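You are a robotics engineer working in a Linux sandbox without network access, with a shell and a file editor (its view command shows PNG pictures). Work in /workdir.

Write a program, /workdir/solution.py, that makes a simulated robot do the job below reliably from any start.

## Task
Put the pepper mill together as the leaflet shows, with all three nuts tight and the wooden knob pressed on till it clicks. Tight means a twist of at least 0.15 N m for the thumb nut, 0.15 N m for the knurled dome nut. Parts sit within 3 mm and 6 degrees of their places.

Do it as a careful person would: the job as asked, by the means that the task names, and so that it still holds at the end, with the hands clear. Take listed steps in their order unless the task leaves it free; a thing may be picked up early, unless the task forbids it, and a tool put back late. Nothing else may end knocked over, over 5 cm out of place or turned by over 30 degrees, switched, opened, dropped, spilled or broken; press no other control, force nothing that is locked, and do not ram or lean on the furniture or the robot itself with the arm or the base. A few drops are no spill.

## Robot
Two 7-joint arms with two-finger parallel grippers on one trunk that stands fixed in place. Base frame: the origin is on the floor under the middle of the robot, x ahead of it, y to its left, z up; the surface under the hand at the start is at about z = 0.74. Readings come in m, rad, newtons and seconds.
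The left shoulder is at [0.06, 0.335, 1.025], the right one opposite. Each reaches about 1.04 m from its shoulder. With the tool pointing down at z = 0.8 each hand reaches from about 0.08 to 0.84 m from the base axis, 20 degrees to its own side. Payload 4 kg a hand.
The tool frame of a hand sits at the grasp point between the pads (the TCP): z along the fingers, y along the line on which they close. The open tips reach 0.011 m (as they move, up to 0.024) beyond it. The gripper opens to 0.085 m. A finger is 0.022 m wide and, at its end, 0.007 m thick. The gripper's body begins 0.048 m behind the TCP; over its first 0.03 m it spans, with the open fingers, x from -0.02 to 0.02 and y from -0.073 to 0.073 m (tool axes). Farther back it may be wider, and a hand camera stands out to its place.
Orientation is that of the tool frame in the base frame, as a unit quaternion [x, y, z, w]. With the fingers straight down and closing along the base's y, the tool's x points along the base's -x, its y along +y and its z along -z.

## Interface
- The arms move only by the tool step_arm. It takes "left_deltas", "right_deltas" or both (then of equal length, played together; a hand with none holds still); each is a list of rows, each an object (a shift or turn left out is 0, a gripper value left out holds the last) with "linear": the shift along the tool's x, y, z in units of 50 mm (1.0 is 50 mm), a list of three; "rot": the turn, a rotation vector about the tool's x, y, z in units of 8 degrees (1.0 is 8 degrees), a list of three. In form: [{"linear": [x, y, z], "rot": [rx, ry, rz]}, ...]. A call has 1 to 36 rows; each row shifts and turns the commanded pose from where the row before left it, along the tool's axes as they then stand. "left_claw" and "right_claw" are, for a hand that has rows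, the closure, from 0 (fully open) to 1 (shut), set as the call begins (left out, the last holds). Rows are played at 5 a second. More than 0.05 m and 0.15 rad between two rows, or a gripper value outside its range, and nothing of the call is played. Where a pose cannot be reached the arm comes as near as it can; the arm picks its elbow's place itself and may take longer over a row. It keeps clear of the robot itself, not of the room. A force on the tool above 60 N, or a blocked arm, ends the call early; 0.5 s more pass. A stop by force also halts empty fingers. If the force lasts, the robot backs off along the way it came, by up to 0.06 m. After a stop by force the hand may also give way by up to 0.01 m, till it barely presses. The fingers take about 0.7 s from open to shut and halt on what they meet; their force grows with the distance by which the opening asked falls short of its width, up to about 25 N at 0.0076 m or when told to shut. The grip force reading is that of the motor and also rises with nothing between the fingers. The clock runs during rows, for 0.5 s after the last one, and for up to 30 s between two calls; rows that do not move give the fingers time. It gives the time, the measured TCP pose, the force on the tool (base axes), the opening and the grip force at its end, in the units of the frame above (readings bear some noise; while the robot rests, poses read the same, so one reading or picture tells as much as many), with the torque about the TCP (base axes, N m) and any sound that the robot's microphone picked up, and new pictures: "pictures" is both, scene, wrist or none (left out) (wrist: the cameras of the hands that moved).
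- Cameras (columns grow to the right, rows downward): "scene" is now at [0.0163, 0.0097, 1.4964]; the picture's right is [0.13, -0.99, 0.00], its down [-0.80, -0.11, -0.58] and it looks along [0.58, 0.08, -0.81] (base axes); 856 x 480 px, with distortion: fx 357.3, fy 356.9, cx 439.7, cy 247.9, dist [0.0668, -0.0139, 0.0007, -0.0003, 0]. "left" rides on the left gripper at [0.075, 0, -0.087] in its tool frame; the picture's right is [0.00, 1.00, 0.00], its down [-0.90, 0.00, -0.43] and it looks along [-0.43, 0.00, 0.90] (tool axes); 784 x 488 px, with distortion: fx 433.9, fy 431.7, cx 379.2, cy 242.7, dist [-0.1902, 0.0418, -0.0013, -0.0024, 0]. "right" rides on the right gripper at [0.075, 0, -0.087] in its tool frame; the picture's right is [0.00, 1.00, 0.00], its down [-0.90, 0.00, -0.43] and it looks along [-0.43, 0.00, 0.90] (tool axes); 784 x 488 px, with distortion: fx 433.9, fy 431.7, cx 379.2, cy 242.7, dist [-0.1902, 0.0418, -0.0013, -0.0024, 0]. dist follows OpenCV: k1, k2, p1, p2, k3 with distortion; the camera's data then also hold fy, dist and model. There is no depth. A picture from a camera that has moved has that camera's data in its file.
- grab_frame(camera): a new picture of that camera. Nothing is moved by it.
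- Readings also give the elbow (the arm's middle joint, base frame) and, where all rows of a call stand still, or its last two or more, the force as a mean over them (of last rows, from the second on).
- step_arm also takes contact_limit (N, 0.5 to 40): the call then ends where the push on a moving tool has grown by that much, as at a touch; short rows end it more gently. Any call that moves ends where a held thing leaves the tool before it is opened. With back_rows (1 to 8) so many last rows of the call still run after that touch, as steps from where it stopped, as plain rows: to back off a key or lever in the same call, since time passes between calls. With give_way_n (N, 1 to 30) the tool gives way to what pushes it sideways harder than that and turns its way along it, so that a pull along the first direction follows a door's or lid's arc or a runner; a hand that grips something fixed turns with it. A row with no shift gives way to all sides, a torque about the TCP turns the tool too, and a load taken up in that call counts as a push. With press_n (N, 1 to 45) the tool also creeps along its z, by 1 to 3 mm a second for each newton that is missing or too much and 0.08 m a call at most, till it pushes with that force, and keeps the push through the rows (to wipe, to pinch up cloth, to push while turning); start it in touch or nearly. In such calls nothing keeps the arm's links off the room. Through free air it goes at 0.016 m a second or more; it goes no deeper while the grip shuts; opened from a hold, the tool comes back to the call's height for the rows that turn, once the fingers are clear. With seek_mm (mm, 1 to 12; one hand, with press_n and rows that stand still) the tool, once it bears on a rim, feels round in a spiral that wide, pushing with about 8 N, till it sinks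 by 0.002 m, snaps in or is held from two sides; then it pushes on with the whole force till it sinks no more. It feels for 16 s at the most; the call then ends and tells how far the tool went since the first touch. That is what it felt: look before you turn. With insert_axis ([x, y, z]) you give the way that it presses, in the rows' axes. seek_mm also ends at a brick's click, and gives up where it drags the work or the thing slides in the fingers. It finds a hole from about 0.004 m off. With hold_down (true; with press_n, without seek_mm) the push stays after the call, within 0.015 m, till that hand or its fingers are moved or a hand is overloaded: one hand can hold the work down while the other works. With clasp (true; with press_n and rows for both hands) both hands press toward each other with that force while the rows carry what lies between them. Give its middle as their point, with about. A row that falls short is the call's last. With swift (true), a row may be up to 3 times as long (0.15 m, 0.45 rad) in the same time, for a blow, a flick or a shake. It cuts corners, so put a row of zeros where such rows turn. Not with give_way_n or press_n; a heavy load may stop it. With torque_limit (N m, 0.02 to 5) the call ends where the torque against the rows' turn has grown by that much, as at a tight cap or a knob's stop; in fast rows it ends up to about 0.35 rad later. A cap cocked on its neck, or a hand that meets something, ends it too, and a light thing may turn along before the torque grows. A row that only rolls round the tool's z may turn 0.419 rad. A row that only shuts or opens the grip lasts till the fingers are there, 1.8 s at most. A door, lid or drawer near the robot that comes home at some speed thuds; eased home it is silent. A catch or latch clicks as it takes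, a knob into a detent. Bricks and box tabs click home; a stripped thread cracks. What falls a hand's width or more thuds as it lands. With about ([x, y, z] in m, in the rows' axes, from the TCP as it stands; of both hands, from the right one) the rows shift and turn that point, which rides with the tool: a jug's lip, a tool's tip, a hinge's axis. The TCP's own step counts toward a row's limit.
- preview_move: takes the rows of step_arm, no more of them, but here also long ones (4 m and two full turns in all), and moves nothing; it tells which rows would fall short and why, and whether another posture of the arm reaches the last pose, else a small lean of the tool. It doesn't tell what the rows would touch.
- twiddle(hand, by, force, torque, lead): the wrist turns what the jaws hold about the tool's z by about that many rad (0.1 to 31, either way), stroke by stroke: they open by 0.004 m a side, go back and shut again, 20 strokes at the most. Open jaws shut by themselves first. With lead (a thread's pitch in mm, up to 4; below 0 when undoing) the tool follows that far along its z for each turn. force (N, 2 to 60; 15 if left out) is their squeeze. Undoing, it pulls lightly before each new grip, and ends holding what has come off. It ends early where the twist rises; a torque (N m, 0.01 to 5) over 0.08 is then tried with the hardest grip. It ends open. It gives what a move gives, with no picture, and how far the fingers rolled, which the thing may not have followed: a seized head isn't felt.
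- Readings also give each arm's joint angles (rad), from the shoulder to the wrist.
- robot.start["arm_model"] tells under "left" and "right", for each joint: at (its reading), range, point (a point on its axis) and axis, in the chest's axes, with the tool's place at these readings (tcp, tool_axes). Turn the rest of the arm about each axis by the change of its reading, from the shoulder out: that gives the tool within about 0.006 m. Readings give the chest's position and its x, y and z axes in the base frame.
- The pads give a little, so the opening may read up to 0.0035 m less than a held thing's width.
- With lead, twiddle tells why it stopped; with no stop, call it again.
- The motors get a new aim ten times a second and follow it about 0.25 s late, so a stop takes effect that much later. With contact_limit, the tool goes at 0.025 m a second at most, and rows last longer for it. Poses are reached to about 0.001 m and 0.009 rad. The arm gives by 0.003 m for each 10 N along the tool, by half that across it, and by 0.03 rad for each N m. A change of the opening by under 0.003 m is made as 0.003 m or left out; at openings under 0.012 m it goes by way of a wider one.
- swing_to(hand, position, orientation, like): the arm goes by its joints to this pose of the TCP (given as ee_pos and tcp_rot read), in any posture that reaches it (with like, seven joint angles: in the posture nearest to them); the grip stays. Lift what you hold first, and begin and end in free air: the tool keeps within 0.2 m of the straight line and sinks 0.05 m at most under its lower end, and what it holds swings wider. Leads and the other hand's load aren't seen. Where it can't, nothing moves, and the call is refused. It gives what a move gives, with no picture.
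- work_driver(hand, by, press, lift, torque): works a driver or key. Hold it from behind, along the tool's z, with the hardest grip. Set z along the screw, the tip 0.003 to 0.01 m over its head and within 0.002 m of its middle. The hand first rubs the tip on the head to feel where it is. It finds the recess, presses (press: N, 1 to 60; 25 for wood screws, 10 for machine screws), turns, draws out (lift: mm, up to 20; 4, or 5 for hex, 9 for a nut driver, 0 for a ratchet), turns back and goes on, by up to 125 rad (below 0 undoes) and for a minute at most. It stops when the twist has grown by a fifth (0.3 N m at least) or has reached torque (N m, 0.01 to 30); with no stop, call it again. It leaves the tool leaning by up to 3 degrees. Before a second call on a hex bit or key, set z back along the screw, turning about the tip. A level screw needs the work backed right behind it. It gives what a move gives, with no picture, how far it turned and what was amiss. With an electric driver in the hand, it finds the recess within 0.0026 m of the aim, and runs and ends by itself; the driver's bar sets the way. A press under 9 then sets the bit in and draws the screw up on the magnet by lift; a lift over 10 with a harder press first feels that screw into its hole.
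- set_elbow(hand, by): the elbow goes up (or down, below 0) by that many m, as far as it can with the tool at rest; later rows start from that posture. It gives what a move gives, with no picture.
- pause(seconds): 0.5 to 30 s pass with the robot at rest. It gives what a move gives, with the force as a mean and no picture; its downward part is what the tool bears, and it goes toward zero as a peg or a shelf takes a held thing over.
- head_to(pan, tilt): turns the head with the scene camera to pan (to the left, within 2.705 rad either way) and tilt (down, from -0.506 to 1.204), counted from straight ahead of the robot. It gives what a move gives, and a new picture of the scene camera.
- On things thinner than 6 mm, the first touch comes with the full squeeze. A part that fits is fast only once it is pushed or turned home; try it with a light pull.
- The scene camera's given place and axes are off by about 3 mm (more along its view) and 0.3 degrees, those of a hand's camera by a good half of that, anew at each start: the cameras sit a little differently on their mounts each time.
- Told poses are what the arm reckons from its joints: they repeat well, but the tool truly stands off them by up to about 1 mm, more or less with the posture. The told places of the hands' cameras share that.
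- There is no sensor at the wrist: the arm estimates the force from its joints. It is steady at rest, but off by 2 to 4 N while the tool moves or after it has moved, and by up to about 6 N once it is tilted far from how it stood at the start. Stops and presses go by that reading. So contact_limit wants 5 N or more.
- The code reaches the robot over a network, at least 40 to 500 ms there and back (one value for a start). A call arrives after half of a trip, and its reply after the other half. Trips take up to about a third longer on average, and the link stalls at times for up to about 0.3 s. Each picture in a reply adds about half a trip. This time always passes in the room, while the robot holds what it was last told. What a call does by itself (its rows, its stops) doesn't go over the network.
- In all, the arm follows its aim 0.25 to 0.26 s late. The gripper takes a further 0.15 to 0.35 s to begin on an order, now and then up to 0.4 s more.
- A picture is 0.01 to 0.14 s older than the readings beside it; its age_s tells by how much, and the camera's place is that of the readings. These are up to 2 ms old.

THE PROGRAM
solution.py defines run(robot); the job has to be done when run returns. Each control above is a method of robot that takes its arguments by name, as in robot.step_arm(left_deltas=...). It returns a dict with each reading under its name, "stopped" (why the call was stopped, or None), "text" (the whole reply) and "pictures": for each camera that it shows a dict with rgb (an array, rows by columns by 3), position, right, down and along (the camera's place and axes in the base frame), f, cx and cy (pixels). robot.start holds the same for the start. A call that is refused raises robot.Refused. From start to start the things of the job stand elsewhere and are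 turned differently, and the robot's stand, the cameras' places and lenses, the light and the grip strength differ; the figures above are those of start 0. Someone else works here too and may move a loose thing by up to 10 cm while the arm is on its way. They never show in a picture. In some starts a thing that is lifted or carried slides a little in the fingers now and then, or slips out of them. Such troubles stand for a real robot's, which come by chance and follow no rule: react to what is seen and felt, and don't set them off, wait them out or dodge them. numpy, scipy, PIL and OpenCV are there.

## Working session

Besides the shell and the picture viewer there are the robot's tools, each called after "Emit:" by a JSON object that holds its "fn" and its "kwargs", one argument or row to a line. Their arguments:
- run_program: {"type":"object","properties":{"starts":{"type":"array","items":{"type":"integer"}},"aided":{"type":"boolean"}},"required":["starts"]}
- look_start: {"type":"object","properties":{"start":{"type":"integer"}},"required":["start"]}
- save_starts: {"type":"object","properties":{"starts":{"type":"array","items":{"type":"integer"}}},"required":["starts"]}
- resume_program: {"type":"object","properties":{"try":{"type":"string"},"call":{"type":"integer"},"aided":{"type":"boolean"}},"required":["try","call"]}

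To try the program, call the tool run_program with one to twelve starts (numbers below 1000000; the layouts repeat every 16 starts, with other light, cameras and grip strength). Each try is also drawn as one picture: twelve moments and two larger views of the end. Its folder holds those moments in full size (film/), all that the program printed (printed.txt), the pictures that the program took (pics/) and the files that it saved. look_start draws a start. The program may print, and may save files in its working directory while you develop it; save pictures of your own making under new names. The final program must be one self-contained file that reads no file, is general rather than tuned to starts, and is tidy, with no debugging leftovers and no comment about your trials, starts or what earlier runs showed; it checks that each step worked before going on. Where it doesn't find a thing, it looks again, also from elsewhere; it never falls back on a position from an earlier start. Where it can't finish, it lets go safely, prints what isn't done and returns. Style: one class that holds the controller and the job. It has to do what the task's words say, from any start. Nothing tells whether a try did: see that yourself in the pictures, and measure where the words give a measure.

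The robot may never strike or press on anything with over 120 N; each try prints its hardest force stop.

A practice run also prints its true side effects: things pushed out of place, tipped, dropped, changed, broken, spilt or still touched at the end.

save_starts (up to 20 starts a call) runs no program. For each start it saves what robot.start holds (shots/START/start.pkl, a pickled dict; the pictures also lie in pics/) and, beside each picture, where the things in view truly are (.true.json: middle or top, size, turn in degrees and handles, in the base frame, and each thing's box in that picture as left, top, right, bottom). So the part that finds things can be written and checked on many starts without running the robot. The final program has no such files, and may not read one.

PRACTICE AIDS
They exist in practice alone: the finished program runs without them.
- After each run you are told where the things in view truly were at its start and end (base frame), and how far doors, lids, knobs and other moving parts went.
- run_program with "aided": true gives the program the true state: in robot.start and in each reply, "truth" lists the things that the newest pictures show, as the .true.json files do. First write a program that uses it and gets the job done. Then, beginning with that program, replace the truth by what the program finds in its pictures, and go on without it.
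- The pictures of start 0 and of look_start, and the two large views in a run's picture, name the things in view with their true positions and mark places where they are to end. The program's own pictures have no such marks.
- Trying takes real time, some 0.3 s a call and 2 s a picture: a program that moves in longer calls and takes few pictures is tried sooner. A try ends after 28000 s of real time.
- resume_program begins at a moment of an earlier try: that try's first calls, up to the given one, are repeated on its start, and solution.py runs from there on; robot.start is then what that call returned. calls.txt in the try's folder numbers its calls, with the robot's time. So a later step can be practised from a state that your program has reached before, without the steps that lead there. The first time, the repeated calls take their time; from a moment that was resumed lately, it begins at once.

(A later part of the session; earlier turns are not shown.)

View /workdir/runs/028_start64/film.png

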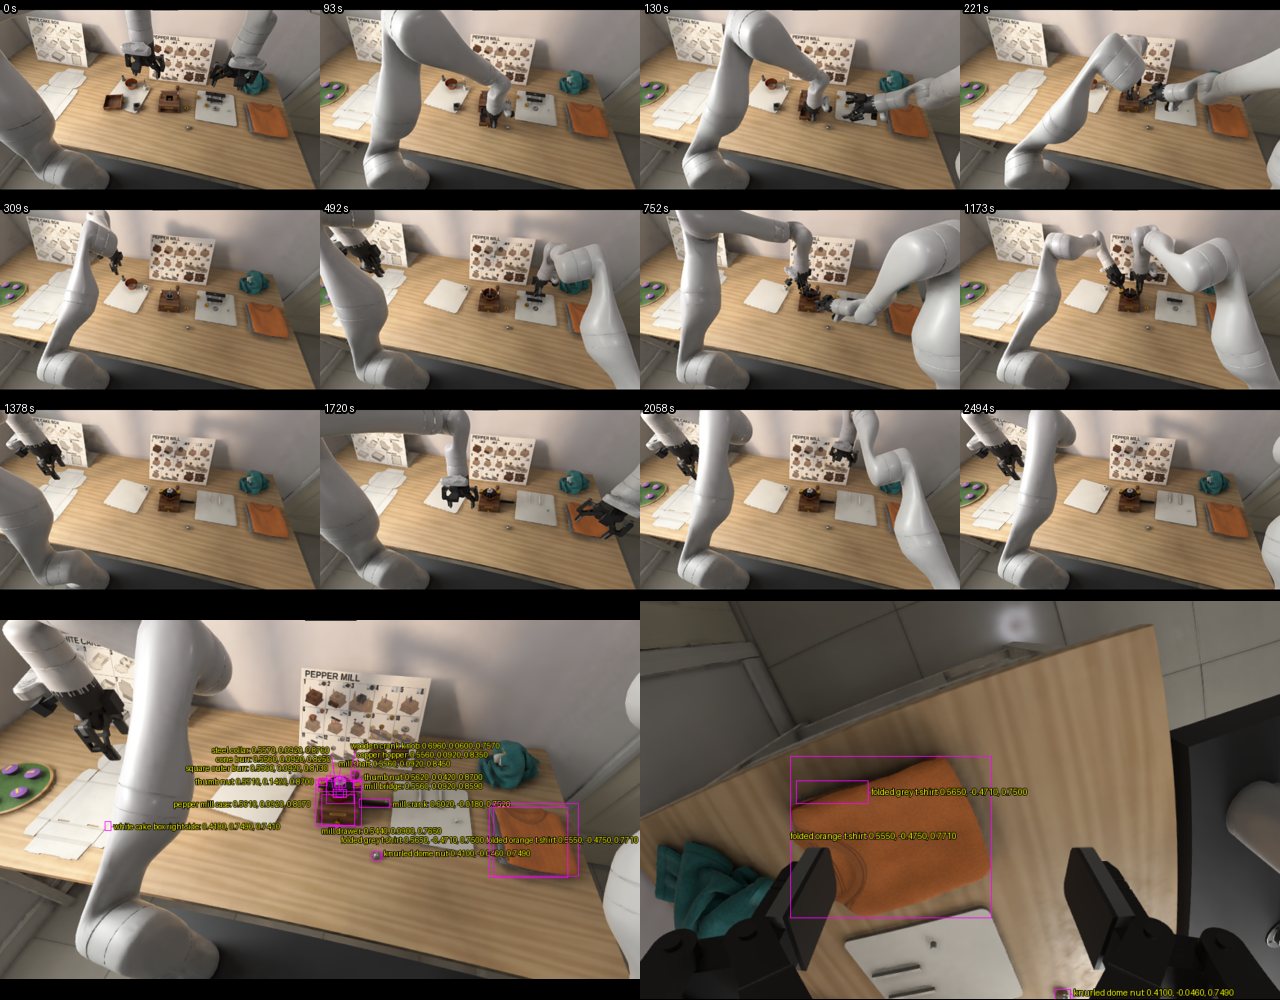

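```bash
cd /workdir; cp solution.py /tmp/solution_028.py; ls runs/028_start64/pics | grep png | tail -150 | head -60 | tr '\n' ' '; grep -n pause runs/028_start64/calls.txt; cat src/d_search.py
```

```text
577_left.png 578_right.png 581_left.png 582_right.png 584_left.png 585_right.png 587_left.png 588_right.png 590_left.png 591_right.png 593_left.png 594_right.png 596_left.png 597_right.png 603_left.png 604_right.png 606_left.png 607_right.png 609_left.png 610_right.png 612_left.png 613_right.png 615_left.png 616_right.png 618_left.png 619_right.png 624_right.png 627_right.png 629_right.png 632_right.png 635_left.png 636_right.png 638_left.png 639_right.png 641_left.png 642_right.png 644_left.png 645_right.png 647_left.png 648_right.png 650_left.png 651_right.png 658_left.png 659_right.png 661_left.png 662_right.png 664_left.png 665_right.png 667_left.png 668_right.png 670_left.png 671_right.png 673_left.png 674_right.png 676_left.png 677_right.png 679_left.png 680_right.png 682_left.png 683_right.png 295:295 868.3 s pause
432:432 1370.8 s pause
503:503 1655.2 s pause
542:542 1764.0 s pause
595:595 1938.5 s pause
645:645 2087.1 s pause
684:684 2197.2 s pause
734:734 2344.2 s pause
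783:783 2490.0 s pause
# ---------------------------------------------------------------- finding things

CELL, STOREY = 2.5, 4.0
WIDE = (8, 6, 4, 2.5, 1.5, 1.5)
FROM_ABOVE = SimpleNamespace(T=shift(z=3000) @ turn(X * 180), focal=np.ones(2), centre=np.full(2, 10.0),
                             size=np.full(2, 21), dist=np.zeros(5), screens=[])


def ranked(entries):
    """(merit, ...) tuples, the highest merit first."""
    return sorted(entries, key=lambda entry: -entry[0])


def best(entries):
    return ranked(entries)[0]


def table_tones(view):
    """The colours of the picture where it shows the height of the table top, sorted from grey to yellow."""
    points = np.c_[grid((350, 600), 12) + (600, 50), np.full(59 * 101, TABLE)]
    points = points[in_sight(view, points)]
    if len(points) < 20:
        return view.tone[::8, ::8].reshape(-1, 4)
    tones = sample(view.tone, project(view, points)[None] / 2)[0]
    return tones[tones[:, 1].argsort()]


def balance(view, tint):
    """Makes the view's colours relative to the table top, whose hue in this camera is the tint."""
    tones = table_tones(view)
    whiteness = np.clip((tint[1] - tones[:, 1]) / 0.25, 0, 1)
    view.tone = view.tone - np.float32([*tint, np.percentile(tones[:, 2] - 0.32 * whiteness, 60), 0])


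def likeness(tones, kind):
    """How well each tone suits a kind of thing; bare metal may also mirror the table, and the dome glints."""
    def near(name):
        mean, spread = np.float32(PAINTS[name])
        return np.exp(-0.5 * (((tones[..., :3] - mean) / spread) ** 2).sum(-1))

    colour = near(PAINT_OF[kind])
    if PAINT_OF[kind] in ("iron", "steel"):
        colour = np.maximum(colour, 0.6 * near("mirrored table"))
    if kind == "dome":
        return colour * np.clip(tones[..., 3] / 0.4, 0.3, 1) ** 2
    return 0.3 + 0.7 * colour if kind == "drawer" else colour


def facing(view, s, T, screens=(), most=120):
    """Points of the shape's skin that face the camera and show in the view."""
    eye = carry(inverse(T), view.T[:3, 3])
    skin = s.skin[(unit(eye - s.skin[:, 0]) * s.skin[:, 1]).sum(1) > 0.45]
    skin = skin[np.linspace(0, len(skin) - 1, min(len(skin), most)).astype(int)]
    points = carry(T, skin[:, 0] + 0.4 * skin[:, 1])
    return points[in_sight(view, points, [(s, T), *screens])]


def paint(views, kind, s, T, screens=()):
    """How well the colours where the shape would show agree with those of a kind."""
    matches = []
    for view in views:
        points = facing(view, s, T, screens)
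        if len(points):
            matches.append(likeness(sample(view.tone, project(view, points)[None] / 2)[0], kind))
    return float(np.concatenate(matches).mean()) if matches else 0.0


def merit(views, kind, T, screens=()):
    """How sure it is that a thing of this kind lies at T."""
    s = SHAPES[kind]
    score = support(views, s, T, screens) * min(1.0, 1.5 * paint(views, kind, s, T, screens)) ** 0.7
    if kind == "drawer":
        score *= 0.6 + 0.4 * min(1.0, 2.5 * paint(views, "nut", block(-4, 4, -18.2, -12, 13, 23.2), T, [(s, T)]))
    return score * (0.75 if kind == "dome" and T[2, 2] < -0.9 else 1)  # it seldom balances on its cap


@lru_cache(maxsize=None)
def stances(kind):
    """The ways a thing may rest on level ground: its pose, and its outline and skin as seen from above.

    The outline is given in cells, heights and directions, the skin in cells and heights.
    """
    s, found = SHAPES[kind], []
    for tilt in TILTS.get(kind, ANY_TILT):
        T = turn(Y * tilt) @ pose(-s.middle)
        points = carry(T, s.skin[:, 0])
        T = moved(T, -Z * points[:, 2].min())
        index, weights = outline(FROM_ABOVE, s, T)
        weights *= carry(T, s.edges[index, 0])[:, 2] < 140
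        even = (np.arange(48) + 0.5) / 48
        edges = s.edges[index[np.searchsorted(np.cumsum(weights), even * weights.sum())]]
        skin = facing(FROM_ABOVE, s, T, most=400)
        skin = skin[skin[:, 2] < 140]
        skin = skin[(even[1::3] * len(skin)).astype(int)]
        first, span = YAWS.get(kind, (0, 360 if tilt % 180 else PERIOD.get(kind, 0)))
        count = max(1, round(np.radians(span) * np.hypot(*points.T[:2]).max() / (2 * CELL)))
        for yaw in first + np.arange(count) * span / count:
            R = turn(Z * yaw)
            runs = edges[:, 1] @ (R @ T)[:3, :3].T
            ways = np.round(np.arctan2(runs[:, 1], runs[:, 0]) * 8 / np.pi) % 8
            scale = (CELL, CELL, STOREY)
            found.append(SimpleNamespace(T=R @ T, group=(tilt, yaw // 90 if kind in PERIOD else 0),
                                         skin=np.round(carry(R, skin) / scale).astype(int),
                                         edges=np.round(np.c_[carry(R @ T, edges[:, 0]) / scale, ways]).astype(int)))
    return found


def level_edges(view, distance):
    """For each pixel: how clear a level edge of each bearing shows, and how much the pixel counts."""
    maps = edge_maps(view, int(np.clip(round(2.0 * view.focal[0] / distance), 2, 5)))
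    columns, rows = view.size // 8
    pixels = np.stack(np.meshgrid(np.arange(columns), np.arange(rows)), -1).reshape(-1, 2) * 8.0 + 3.5
    points = on_level(view, pixels, TABLE + 10)
    here, size = project(view, points), tuple(view.size)
    turned = []
    for a in np.arange(8) * 22.5:
        along = project(view, points + heading(a)) - here
        ways = np.round(np.arctan2(along[:, 1], along[:, 0]) * 8 / np.pi + 4).astype(int) % 8
        ways = cv2.resize(ways.astype(np.uint8).reshape(rows, columns), size, interpolation=cv2.INTER_NEAREST)
        turned.append(np.take_along_axis(maps, ways[None], 0)[0])
    rays = view.T[:3, 3] - points
    worth = in_sight(view, points) * unit(rays)[:, 2] ** 2 * view.focal[0] / np.linalg.norm(rays, axis=1)
    worth = cv2.erode(np.float32(worth).reshape(rows, columns), np.ones((3, 3)))
    return np.stack(turned[:4], -1), np.stack(turned[4:], -1), worth


def evidence(views, centre, spans):
    """A grid of cells round the centre, and a function that tells for one storey above the table
    what the views agree on there: edges of each bearing, and the colour."""
    xs, ys = (c + np.arange(-round(span / CELL), round(span / CELL) + 1) * CELL for c, span in zip(centre, spans))
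    sources = [(view, *level_edges(view, view.T[2, 3] - TABLE)) for view in views]

    @lru_cache(maxsize=None)
    def storey(k):
        points = np.stack(np.broadcast_arrays(xs[:, None], ys, TABLE + STOREY * k), -1).astype(np.float32)
        edges, tones = (np.zeros((len(xs), len(ys), depth), np.float32) for depth in (8, 4))
        total = np.full((len(xs), len(ys), 1), 1e-3, np.float32)
        for view, first, second, worth in sources:
            pixels = project(view, points)
            inside = ((pixels > 0) & (pixels < view.size - 1)).all(-1)
            weight = (sample(worth, (pixels - 3.5) / 8) * inside)[..., None]
            edges += weight * np.concatenate([sample(first, pixels), sample(second, pixels)], -1)
            tones += weight * sample(view.tone, pixels / 2)
            total += weight
        return np.moveaxis(edges / (total + 0.15), -1, 0).astype(np.uint8, order="C"), np.float16(tones / total)

    return SimpleNamespace(xs=xs, ys=ys, storey=storey, views=views)


def added(layers, shifts):
    """The sum of maps, each read at an offset in cells."""
    total = np.zeros(layers[0].shape, np.uint16)
    rows, columns = total.shape
    for layer, (i, j) in zip(layers, shifts):
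        if abs(i) < rows and abs(j) < columns:
            total[max(0, -i):rows - max(0, i), max(0, -j):columns - max(0, j)] += \
                layer[max(0, i):rows + min(0, i), max(0, j):columns + min(0, j)]
    return total


def proposals(field, kind, keep):
    """Likely poses of a thing in the field, place by place; every other place is the best for it to stand upright."""
    colour = lru_cache(maxsize=None)(lambda k: (255 * likeness(field.storey(k)[1], kind)).astype(np.uint8))
    groups = {}
    for floor in FLOORS.get(kind, (TABLE, BOARD)):
        base = round((floor - TABLE) / STOREY)
        for stance in stances(kind):
            edges = added([field.storey(base + k)[0][way] for _, _, k, way in stance.edges], stance.edges[:, :2])
            skin = added([colour(base + k) for k in stance.skin[:, 2]], stance.skin[:, :2])
            score = edges * np.sqrt(skin, dtype=np.float32)
            top, which, poses = groups.setdefault(stance.group, (0 * score, np.zeros(score.shape, np.int16), []))
            which[score > top] = len(poses)
            np.maximum(top, score, out=top)
            poses.append(moved(stance.T, Z * floor))
    rankings = np.array([np.max([top for (tilt, _), (top, _, _) in groups.items() if tilt <= most], 0)
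                         for most in (0, 180)])
    reach = max(6, int(np.ptp(SHAPES[kind].skin[:, 0, :2], axis=0).min() * 0.6 / CELL))
    for ranking, favour in list(zip(rankings, (2.0, 1.15))) * 12:
        i, j = np.unravel_index(ranking.argmax(), ranking.shape)
        rankings[:, max(0, i - reach):i + reach + 1, max(0, j - reach):j + reach + 1] = 0
        near, choices = (slice(max(0, i - 4), i + 5), slice(max(0, j - 4), j + 5)), []
        for (tilt, _), (top, which, poses) in groups.items():
            a, b = np.unravel_index(top[near].argmax(), top[near].shape)
            spot = (field.xs[near[0]][a], field.ys[near[1]][b], 0)
            choices.append((top[near][a, b] * (1 if tilt else favour), moved(poses[which[near][a, b]], spot)))
        yield [T for _, T in ranked(choices)[:keep]]


def settled(views, kind, T, screens=()):
    """The pose near T that fits the views best, and its merit."""
    s = SHAPES[kind]
    sharpness = [len(facing(view, s, T, screens, 30)) * view.focal[0] / norm(view.T[:3, 3] - T[:3, 3])
                 for view in views]
    views = [views[k] for k in np.argsort(sharpness)[::-1][:4] if sharpness[k] > 0.2 * max(sharpness)]
    spin = 8 if kind in PERIOD or kind == "dome" else 0.01
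    trials = []
    for start in [T, T @ turn(Z * 22.5)] if kind == "dome" else [T]:
        if abs(T[2, 2]) > 0.999:
            P = refine(views, s, start, (5, 5, 2, 0.05, 0.05, spin), WIDE, screens)
            trials.append((merit(views, kind, P, screens), P))
        if kind not in YAWS and kind != "board":
            P = refine(views, s, start, (5, 5, 4, 12, 12, spin), WIDE, screens)
            trials.append((0.9 * merit(views, kind, P, screens), P))
    return best(trials)


def tumbled(views, kind, T):
    """Of all the ways in which a round thing may lie at T's place, the one that fits best, with its merit."""
    middle = SHAPES[kind].middle
    starts = [pose(carry(T, middle)) @ turn(Z * yaw) @ turn(Y * tilt) @ pose(-middle)
              for tilt in TILTS.get(kind, ANY_TILT) for yaw in range(0, 360 if tilt % 180 else 1, 30)]
    return best(settled(views, kind, P) for P in starts)


def right_way_up(views, kind, T):
    """Seen from above, a nut or bush on its head passes for an upright one, unless its neck is looked for."""
    head = PINCHES[kind][0]
    score, other = settled(views, kind, T @ about(shift(z=(head.low + head.high) / 2), turn(X * 180)))
    return other if T[2, 2] > 0.9 and score > 0.84 * merit(views, kind, T) else T


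def polished(views, kind, T):
    """The best fit of a fallen thing near T, either way round, with its merit."""
    s = SHAPES[kind]
    fits = [regained(views, s, P, P @ pose(s.middle), "fallen", ()) for P in (T, flipped(kind, T))]
    return best((merit(views, kind, P), P) for P in [T, *fits])


def stranded(views, kind, centre, ground):
    """Where a fallen thing lies near the centre, at any tilt, on or against other things; with its merit."""
    s, spots, trials = SHAPES[kind], grid((66, 66, 0), 3.0), []
    bare = [SimpleNamespace(**{**vars(view), "screens": []}) for view in views]
    size = np.ptp(s.skin[:, 0], axis=0).max()
    count, points = 1 + 2 * round(max(4, size / 8)), thinned(s.skin[:, 0], size / 12)

    def depths(skin):
        return ground[(*tiles(skin), 0)] - skin[..., 2]

    def credited(score, T):
        buried = (depths(carry(T, points)) > 6).mean()
        return score * np.interp(buried, (0.15, 0.4), (1, 0)), T

    for tilt in np.linspace(0, 180, count) - 90 * (kind in PERIOD):
        ring = 1 if kind in PERIOD else np.sin(np.radians(tilt))
        for yaw in np.linspace(0, 360, 1 + round(2 * ring * count), endpoint=False):
            T = pose(centre) @ turn(Z * yaw) @ turn(Y * tilt) @ pose(-s.middle)
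            offsets = spots + Z * depths(spots[:, None] + carry(T, points)).max(1)[:, None]
            scores = sweep(bare, s, T, offsets, 4, most=60)
            trials.append((scores.max(), moved(T, offsets[scores.argmax()])))
    likely = ranked((score * paint(views, kind, s, T) ** 0.5, T) for score, T in ranked(trials)[:300])
    fits = ranked(credited(*settled(views, kind, T)) for _, T in likely[:12])
    return best([fits[0], *(credited(*polished(views, kind, T)) for _, T in fits[:3])])


def search(field, kind, places, keep, taken=()):
    """Where a thing of this kind may lie, apart from the (kind, pose) pairs that are taken.

    Returns (merit, pose) pairs, the best first.
    """
    likely = (poses for poses in proposals(field, kind, keep) if vacant(kind, poses[0], taken, 0.3))
    found = [best(settled(field.views, kind, T) for T in poses) for poses in islice(likely, places)]
    return ranked(entry for entry in found if vacant(kind, entry[1], taken))


def upright_shaft(views, T):
    """The shaft where it stands in its holder near T: its merit and pose."""
    s, offsets = SHAPES["shaft"], grid((16, 16, 0), 1.0)
    T = moved(T, offsets[sweep(views, joined(s, SHAPES["holder"]), T, offsets, 2).argmax()])
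    for view in views:
        view.responses.clear()  # to spare memory
    screens = [(SHAPES["holder"], T)]
    T = refine(views, s, T, (2, 2, 1, 1.5, 1.5, 0.01), (3, 2, 1.5), screens)
    return merit(views, "shaft", T, screens), T


def overlap(first, A, second, B):
    """The greater share of either thing that lies within the other's bounds."""
    if {first, second} in ({"rib", "bridge"}, {"rib", "crank"}, {"holder", "shaft"}):
        return 0.0
    ways = ((SHAPES[first], SHAPES[second], inverse(B) @ A), (SHAPES[second], SHAPES[first], inverse(A) @ B))
    return max((abs(carry(T, s.skin[::7, 0]) - t.middle) < np.ptp(t.skin[:, 0], axis=0) / 2 + 1).all(1).mean()
               for s, t, T in ways)


def vacant(kind, T, taken, share=0.12):
    """Whether a thing of this kind can lie at T beside the (kind, pose) pairs that are taken."""
    return all(overlap(kind, T, *other) <= share for other in taken)


def clutter(field, known):
    """Points over the large coloured things in the field that are none of the known ones."""
    strange = np.uint8(abs(field.storey(6)[1][..., 0]) > 0.25)
    count, labels = cv2.connectedComponents(cv2.morphologyEx(strange, cv2.MORPH_OPEN, np.ones((15, 15))))
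    found = [np.zeros((0, 3))]
    for label in range(1, count):
        i, j = np.nonzero(labels == label)
        points = np.c_[field.xs[i], field.ys[j], np.full(len(i), TABLE + 50)]
        if all(norm(points.mean(0)[:2] - carry(T, SHAPES[kind].middle)[:2]) > 60 for kind, T in known):
            found.append(points)
    return np.concatenate(found)


# ---------------------------------------------------------------- gauging the mill

# How things may have moved: the likely spread of their shift and turn, the shifts and turns
# to try, and the toll for each mm or degree of them.
FREEDOMS = {
    "case": ((2, 2, 1.5, 0.25, 0.25, 1.5), grid((16, 16, 2), 2), [Z * a for a in range(-9, 10, 3)], 0.004),
    "glimpse": ((1.5, 1.5, 1, 0.2, 0.2, 0.5), grid((4.5, 4.5, 0), 1.5), [0 * Z], 0.01),
    "taken": ((1.5, 1, 1.5, 1.5, 3, 1.5), grid((12, 4.5, 24), 1.5) + 9 * Z, [Y * a for a in range(-32, 33, 4)], 0.003),
    "held": ((1, 0.7, 1, 1, 1.5, 1), grid((9, 3, 12), 1.5), [Y * a for a in range(-12, 13, 4)], 0.008),
    "fallen": ((2, 2, 3, 3, 3, 0.05), grid((6, 6, 12), 1.5), grid((6, 6, 0), 3), 0.0),
    "resting": ((1.5, 1.5, 1.5, 1.5, 1.5, 1.5), grid((6, 6, 9), 1.5), [0 * Z], 0.006),
    "drawer": ((1.5, 2, 1.5, 3, 0.7, 1.5), grid((3, 12, 9), 1.5), [X * a for a in range(-8, 9, 4)], 0.002),
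    "shaft": ((0.3, 0.3, 0.5, 1.2, 1.2, 0.05), [0 * Z], grid((5, 5, 0), 1.6), 0.01),
    "bushed": ((0.15, 0.15, 0.5, 0.3, 0.3, 0.05), [0 * Z], [0 * Z], 0.01),
    "crank": ((0.8, 0.8, 0.8, 1.5, 3, 3), [0 * Z], grid((0, 9, 21), 3), 0.003),
}
FAITH = 0.5
CAMERA_SPREAD = (1.5, 1.5, 1.5, 0.3, 0.3, 0.3)


def apart(A, B, F):
    """How far two poses differ, in mm at the frame F and in degrees together."""
    change = inverse(F) @ A @ inverse(B) @ F
    return norm(change[:3, 3]) + norm(turn_vector(change))


def regained(views, s, T, F, freedom, screens):
    """The fit that the views bear out best, less a toll for how far it lies from T."""
    spread, offsets, turns, toll = FREEDOMS[freedom]
    offsets, trials = offsets @ F[:3, :3].T, []
    for vector in turns:
        P = about(F, turn(vector)) @ T
        scores = sweep(views, s, P, offsets, 2, screens, 150) - toll * (np.linalg.norm(offsets, axis=1) + norm(vector))
        for _ in range(min(2, len(offsets))):
            trials.append((scores.max(), moved(P, offsets[scores.argmax()])))
            scores[np.linalg.norm(offsets - offsets[scores.argmax()], axis=1) < 2.5] = -1
    starts = [T, *(P for _, P in ranked(trials)[:3])]
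    fits = [refine(views, s, P, spread, (4, 3, 2, 1.5), screens, F, FAITH) for P in starts]
    return max(fits, key=lambda P: support(views, s, P, screens) - toll * apart(P, T, F))


def gauged(own, watcher, things, fresh):
    """Fits the mill and the parts on and over it to two views; returns their poses and supports.

    Each thing is a shape, its pose, a frame relative to that pose, and its freedom in that frame.
    The mill comes first, and all but what is held ride on it. The working hand's own camera sets
    the frame; the watcher's may be a little off, the more so when it is fresh at its place.
    """
    views, (shapes, poses, frames, freedoms) = [own, watcher], map(list, zip(*things))
    rides = [freedom not in ("taken", "held") for freedom in freedoms]

    def others(k):
        return [(s, T) for j, (s, T) in enumerate(zip(shapes, poses)) if j != k]

    def change_of(k, seen_by, freedom):
        return regained(seen_by, shapes[k], poses[k], poses[k] @ frames[k], freedom, others(k)) @ inverse(poses[k])

    def move_mill(change):
        poses[:] = [change @ T if riding else T for riding, T in zip(rides, poses)]

    def layout(x):
        moves = [nudge(T @ F, x[6 + 6 * k:]) for k, (T, F) in enumerate(zip(poses, frames))]
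        moves = [moves[0] @ move if k and rides[k] else move for k, move in enumerate(moves)]
        cameras = [own.T, nudge(poses[0] @ shift(z=110), x) @ watcher.T]
        return [(s, move @ T) for s, move, T in zip(shapes, moves, poses)], cameras

    change = change_of(0, [watcher], "case")
    if fresh and apart(change, np.eye(4), poses[0] @ frames[0]) < 7:
        watcher.T = inverse(change) @ watcher.T
    else:
        move_mill(change)
    change = change_of(0, [own], "glimpse")
    watcher.T = change @ watcher.T
    move_mill(change)
    for k in range(1, len(things)):
        poses[k] = change_of(k, views, freedoms[k]) @ poses[k]
    spread = np.concatenate([CAMERA_SPREAD, *(FREEDOMS[freedom][0] for freedom in freedoms)])
    fits, (_, watcher.T) = layout(adjust(views, layout, spread, (3, 2, 1.5), faith=FAITH))
    poses[:] = [T for _, T in fits]
    return poses, [support(views, s, T, others(k)) for k, (s, T) in enumerate(fits)]
```

```bash
cd /workdir; sed -n 418,470p runs/028_start64/calls.txt | tr '\n' ';'; ls runs/028_start64/pics | grep png | awk -F_ '$1>415 && $1<475' | tr '\n' ' '; cat src/e_plan.py
```

```text
418 1338.1 s step_arm;419 1342.0 s step_arm;420 1342.4 s grab_frame;421 1346.9 s step_arm;422 1347.3 s grab_frame;423 1355.5 s step_arm;424 1355.8 s grab_frame;425 1358.9 s step_arm;426 1360.3 s step_arm;427 1360.7 s grab_frame;428 1362.2 s step_arm;429 1363.9 s step_arm;430 1365.8 s step_arm;431 1369.0 s step_arm;432 1370.8 s pause;433 1373.3 s step_arm;434 1378.3 s step_arm;435 1384.3 s step_arm;436 1384.7 s grab_frame;437 1389.7 s step_arm;438 1390.1 s grab_frame;439 1422.7 s step_arm;440 1423.1 s grab_frame;441 1429.5 s step_arm;442 1429.8 s grab_frame;443 1468.1 s step_arm;444 1469.5 s step_arm;445 1469.9 s grab_frame;446 1470.5 s grab_frame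;447 1473.9 s step_arm;448 1474.2 s grab_frame;449 1474.8 s grab_frame;450 1477.8 s step_arm;451 1478.2 s grab_frame;452 1478.8 s grab_frame;453 1482.0 s step_arm;454 1482.3 s grab_frame;455 1482.9 s grab_frame;456 1485.7 s step_arm;457 1486.1 s grab_frame;458 1486.7 s grab_frame;459 1489.9 s step_arm;460 1490.2 s grab_frame;461 1490.8 s grab_frame;462 1525.4 s step_arm;463 1528.9 s step_arm;464 1529.3 s grab_frame;465 1533.8 s step_arm;466 1534.2 s grab_frame;467 1540.7 s step_arm;468 1541.0 s grab_frame;469 1545.6 s step_arm;470 1546.0 s grab_frame;416_right.png 417_left.png 427_right.png 428_left.png 435_right.png 436_left.png 439_right.png 441_right.png 443_right.png 446_right.png 452_right.png 453_left.png 455_right.png 456_left.png 467_right.png 468_left.png 471_right.png 473_right.png # ---------------------------------------------------------------- room to move

CORNER, TILE = np.array([100.0, -750.0]), 2.0
MARGINS, MARGIN_COSTS = (1, 2, 4, 7, 12), (50.0, 2.5, 0.8, 0.3, 0.1)


def tiles(points):
    index = np.round((points[..., :2] - CORNER) / TILE).astype(int)
    return np.clip(index[..., 0], 0, 559), np.clip(index[..., 1], 0, 799)


def terrain(points):
    """Height maps of the table with these points on it, grown sideways by each of the margins (in tiles)."""
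    heights = np.full((560, 800), TABLE, np.float32)
    np.maximum.at(heights, tiles(points), points[:, 2])
    maps = []
    for ring in range(1, MARGINS[-1] + 1):
        heights = cv2.dilate(heights, cv2.getStructuringElement(cv2.MORPH_RECT if ring % 3 == 1 else cv2.MORPH_CROSS,
                                                                (3, 3)))
        if ring in MARGINS:
            maps.append(heights)
    return np.stack(maps, -1)


def intrusion(ground, body, poses):
    """For each pose and margin, how far the body's points lack their headroom."""
    poses = np.asarray(poses)
    points = body[:, :3] @ poses[:, :3, :3].transpose(0, 2, 1) + poses[:, None, :3, 3]
    return (ground[tiles(points)] - (points[..., 2] - body[:, 3])[..., None]).max(1)


def crowding(ground, body, poses):
    """A cost for each pose: small where the body comes near things, and large where it would touch them."""
    return np.clip(intrusion(ground, body, poses) / (0.5, 3, 3, 3, 3), 0, 1) @ MARGIN_COSTS


def arched(heights, runs):
    """The lowest profile over these heights that has one crest, and no slope steeper than two in one."""
    sloped = (heights - 2 * abs(runs[:, None] - runs)).max(1)
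    return np.minimum(np.maximum.accumulate(sloped), np.maximum.accumulate(sloped[::-1])[::-1])


def hidden(screens, points, eye):
    """The share of the points that the (shape, pose) screens hide from the eye."""
    return np.any([blocked(s, carry(inverse(T), points), carry(inverse(T), eye)) for s, T in screens], 0).mean()


# ---------------------------------------------------------------- grips

def pinch(width, low, high, pitch, *frames):
    """A way to hold a part: its width between the pads, the ends of the line of touch, the greatest pitch
    of the tool, and frames whose y is the way the fingers close and whose z is the line of touch."""
    return SimpleNamespace(width=width, low=low, high=high, pitch=pitch, frames=frames or [np.eye(4)])


def endwise(length):
    """The pinch that holds a round part by its ends, to get it out of a tight place."""
    F = shift(z=length / 2) @ turn(Z * -90) @ turn(X * 90)
    return pinch(length, -3, 6, 45, F, F @ turn(Z * 180))


PINCHES = {
    "drawer": [pinch(6.8, 19, 34, 15, shift(-24, 3.2), shift(24, 3.2))],
    "burr": [pinch(39.8, 17, 30, 180)],
    "shaft": [pinch(9.9, 64, 86, 135), pinch(9.9, 25, 50, 105)],
    "cone": [pinch(17.6, 27, 42, 180), endwise(42.0)],
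    "hopper": [pinch(4.6, 2, 18, 30, shift(0, -34.6, 23) @ turn(X * 20.5)),
               pinch(63.5, 3, 12.5, 105, shift(z=12.5) @ turn(X * 180))],
    "bridge": [pinch(23.9, 0, 7.8, 45)],
    "nut": [pinch(24.2, 4, 13.7, 180), endwise(13.7)],
    "bush": [pinch(22.8, 8.2, 16.6, 180), endwise(16.6)],
    "collar": [pinch(33.8, 0, 7.6, 60)],
    "crank": [pinch(22.0, 0, 7.8, 45, shift(4))],
    "dome": [pinch(24.6, 1, 12, 180), endwise(19.0)],
    "knob": [pinch(30.0, 20, 30, 180), endwise(34.0)],
}
SPARE = 14.0
REVERSIBLE = ("burr", "bridge", "collar")

# The tilts at which a part may be set down, in order of choice, where it is not only upright.
PUT_DOWN = {"nut": (0, 90), "bush": (0, 90), "dome": (0, 90), "knob": (0, 77), "cone": (0, 96), "shaft": (90,),
            "hopper": (0, 75)}


def finger_places(way):
    """Poses of the finger tips on a line of touch, each with a cost."""
    touch = np.outer(np.linspace(way.low, way.high, 20), Z)
    for pitch in range(-way.pitch, way.pitch + 1, 15):
        R = pointing_down(0, pitch)
        offsets = [(across, 0, 0) for across in (0, -5, 5, -9, 9) if abs(across) <= abs(pitch) / 3]
        offsets += [(0, 0, deeper) for deeper in (3, 6) if abs(abs(pitch) - 90) < 20]
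        for offset, height in product(offsets, np.linspace(way.low - 4, way.high + 4, 23)):
            tips = placed(R, height * Z + carry(R, offset))
            x, _, z = carry(inverse(tips), touch).T
            covered = ((abs(x) < 9) & (z < -1.5) & (z > -34)).mean()
            length = covered * (way.high - way.low)
            if length > 2.4 and z.min() > -30:
                shallow = max(0, min(6.5, 0.62 * (way.high - way.low)) - length)
                cost = 1.6 * (1 - covered) + 1.5 * shallow + abs(z.max() + 3) / 30
                yield cost + abs(pitch) / 60 + abs(offset[0]) / 30, tips


@lru_cache(maxsize=None)
def grips(kind):
    """Each grip's cost and pinch, and the tool's pose in the part's frame before and after the pads square it."""
    yaws = (0, 180) if kind in ("drawer", "crank", "hopper") else (0,)
    rolls = (0, -5, 5, -10, 10) if kind in ("drawer", "crank", "bridge") else (0,)
    found = []
    for rank, way in enumerate(PINCHES[kind]):
        for (cost, tips), F, yaw, roll in product(finger_places(way), way.frames, yaws, rolls):
            G, back = F @ turn(Z * yaw) @ tips, shift(z=-tip_reach(way.width))
            found.append(SimpleNamespace(cost=cost + abs(roll) / 8 + 4 * rank, pinch=way,
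                                         T=G @ turn(X * roll) @ back, squared=G @ back))
    return sorted(found, key=lambda grip: grip.cost)


def fingers(width):
    """The gripper's points as it stands open round a part, and those of its tips when they are shut on it."""
    wide, shut = gripper_points(width + SPARE), gripper_points(width)
    return np.r_[wide + (0, 0, tip_reach(width) - tip_reach(width + SPARE), 0), shut[shut[:, 3] < 3]]


def squeezed(way, T):
    """A part's pose in the tool's frame once the pads have centred and squared it."""
    F = T @ way.frames[0]
    touch = carry(F, carry(inverse(F), Z * (tip_reach(way.width) - 6)) * (1, 0, 1))
    return pose(touch * (1, 0, 1)) @ swing(F[:3, 1], Y * np.sign(F[1, 1])) @ pose(-touch) @ T


def spun(kind, T):
    """The poses that differ from T by a turn that leaves the part as it is."""
    return np.array([T @ turn(Z * a) for a in range(0, 360, {**PERIOD, "shaft": 90, "dome": 45}.get(kind, 15))])


def flipped(kind, T):
    return T @ about(pose(SHAPES[kind].middle), turn(X * 180))


def resting(kind, T, floor):
    """T, raised or lowered until the part touches the floor."""
    return moved(T, Z * (floor - carry(T, SHAPES[kind].skin[:, 0])[:, 2].min()))


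def way_out(T):
    """The steepest direction in which the fingers slide off what lies between them."""
    return unit(Z - T[2, 1] * T[:3, 1])


# ---------------------------------------------------------------- the leaflet's steps

def stage(kind, seat, *ledges, deep=None):
    """A part's seat in the case's frame, the heights at which it may catch on its way down,
    and the height that it has to get below before it is let go."""
    return SimpleNamespace(kind=kind, seat=seat, ledges=ledges, deep=deep or seat[2, 3] + 3.0)


SHAFT_TIP, SQUARE_TOP, SQUARE_FOOT, PIN_TOP = 158.8, 147.4, 139.5, 165.8
BURR_TOP, BEARING_TOP, BRIDGE_TOP = 88.0, 64.0, 123.0
ON_SHAFT = (SHAFT_TIP, SQUARE_TOP, SQUARE_FOOT)
STEPS = {
    "drawer": stage("drawer", shift(0, -56.7, 8)),
    "outer burr": stage("burr", shift(z=58), DECK),
    "shaft": stage("shaft", shift(z=50), BEARING_TOP),
    "cone burr": stage("cone", shift(z=BEARING_TOP), *ON_SHAFT, BURR_TOP),
    "hopper": stage("hopper", shift(z=DECK), BURR_TOP),
    "bridge": stage("bridge", shift(z=SHOULDER), SHAFT_TIP, POST_TOP),
    "left thumb nut": stage("nut", shift(-POST_X, 0, BRIDGE_TOP), POST_TOP, deep=POST_TOP - 2.3),
    "right thumb nut": stage("nut", shift(POST_X, 0, BRIDGE_TOP), POST_TOP, deep=POST_TOP - 2.3),
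    "bush": stage("bush", shift(z=SHOULDER), *ON_SHAFT, BRIDGE_TOP),
    "collar": stage("collar", shift(z=131.8), *ON_SHAFT),
    "crank": stage("crank", shift(z=139.8), SHAFT_TIP, SQUARE_TOP),
    "dome nut": stage("dome", shift(z=148.4), SHAFT_TIP, deep=SHAFT_TIP - 2.3),
    "knob": stage("knob", shift(CRANK_ARM, 0, 147.8), PIN_TOP, deep=PIN_TOP - 5),
}
DRAWER_OUT, DRAWER_HALF_IN = shift(0, -176, 10.2), shift(0, -108, 10.2)
MOVING = ("shaft", "crank", "knob")

# Where to try again, as x, y and yaw, when a part catches on a ledge.
PROBES = [(0, 0, 0)] * 2 + [(*radius * heading(a)[:2], 0) for radius, first in ((0.9, 0), (1.8, 30))
                            for a in first + np.array([0, 180, 60, 240, 120, 300])]
TWISTS = [(0, 0, side * a) for a in range(4, 46, 4) for side in (1, -1)]

# Where the drawer's way in is checked, as y, and how much higher it is tried when it catches.
DRAWER_STOPS = (-160, -144, -126, -108)
DRAWER_RISES = (0, 2, -2, 3.5, -3.5)
PUSH_OFFSET = 29.7  # from the drawer's front to the TCP, when the side of the fingers touches its knob


@lru_cache(maxsize=None)
def mill_shape(names):
    """The case with these parts at their seats; those that sit loosely only hide things."""
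    pieces = [SHAPES["case"]]
    for name in names:
        s = posed(SHAPES[STEPS[name].kind], STEPS[name].seat)
        firm = STEPS[name].kind in ("burr", "bridge", "nut")
        pieces.append(s if firm else shape(skin=[s.skin], bands=[s.bands], hulls=[s.hulls]))
    return joined(*pieces)


def in_bearing(shaft, fitted):
    """The shaft's pose with its foot in the bearing, leaning as it did but no more than the fitted parts allow."""
    foot = STEPS["shaft"].seat[:3, 3]
    lean = turn_vector(swing(Z, carry(shaft, 100 * Z) - foot))
    most = 0.0 if "bush" in fitted else 2.6 if "bridge" in fitted else 6.0
    return pose(foot) @ turn(unit(lean) * min(norm(lean), most)) @ turn(Z * bearing(shaft[:3, 0]))


def in_lane(case, points, margin):
    """Which points lie in the drawer's way into the case."""
    x, y, _ = carry(inverse(case), points).T
    return (abs(x) < 51 + margin) & (y < 0) & (y > DRAWER_OUT[1, 3] - 20 - margin)
```

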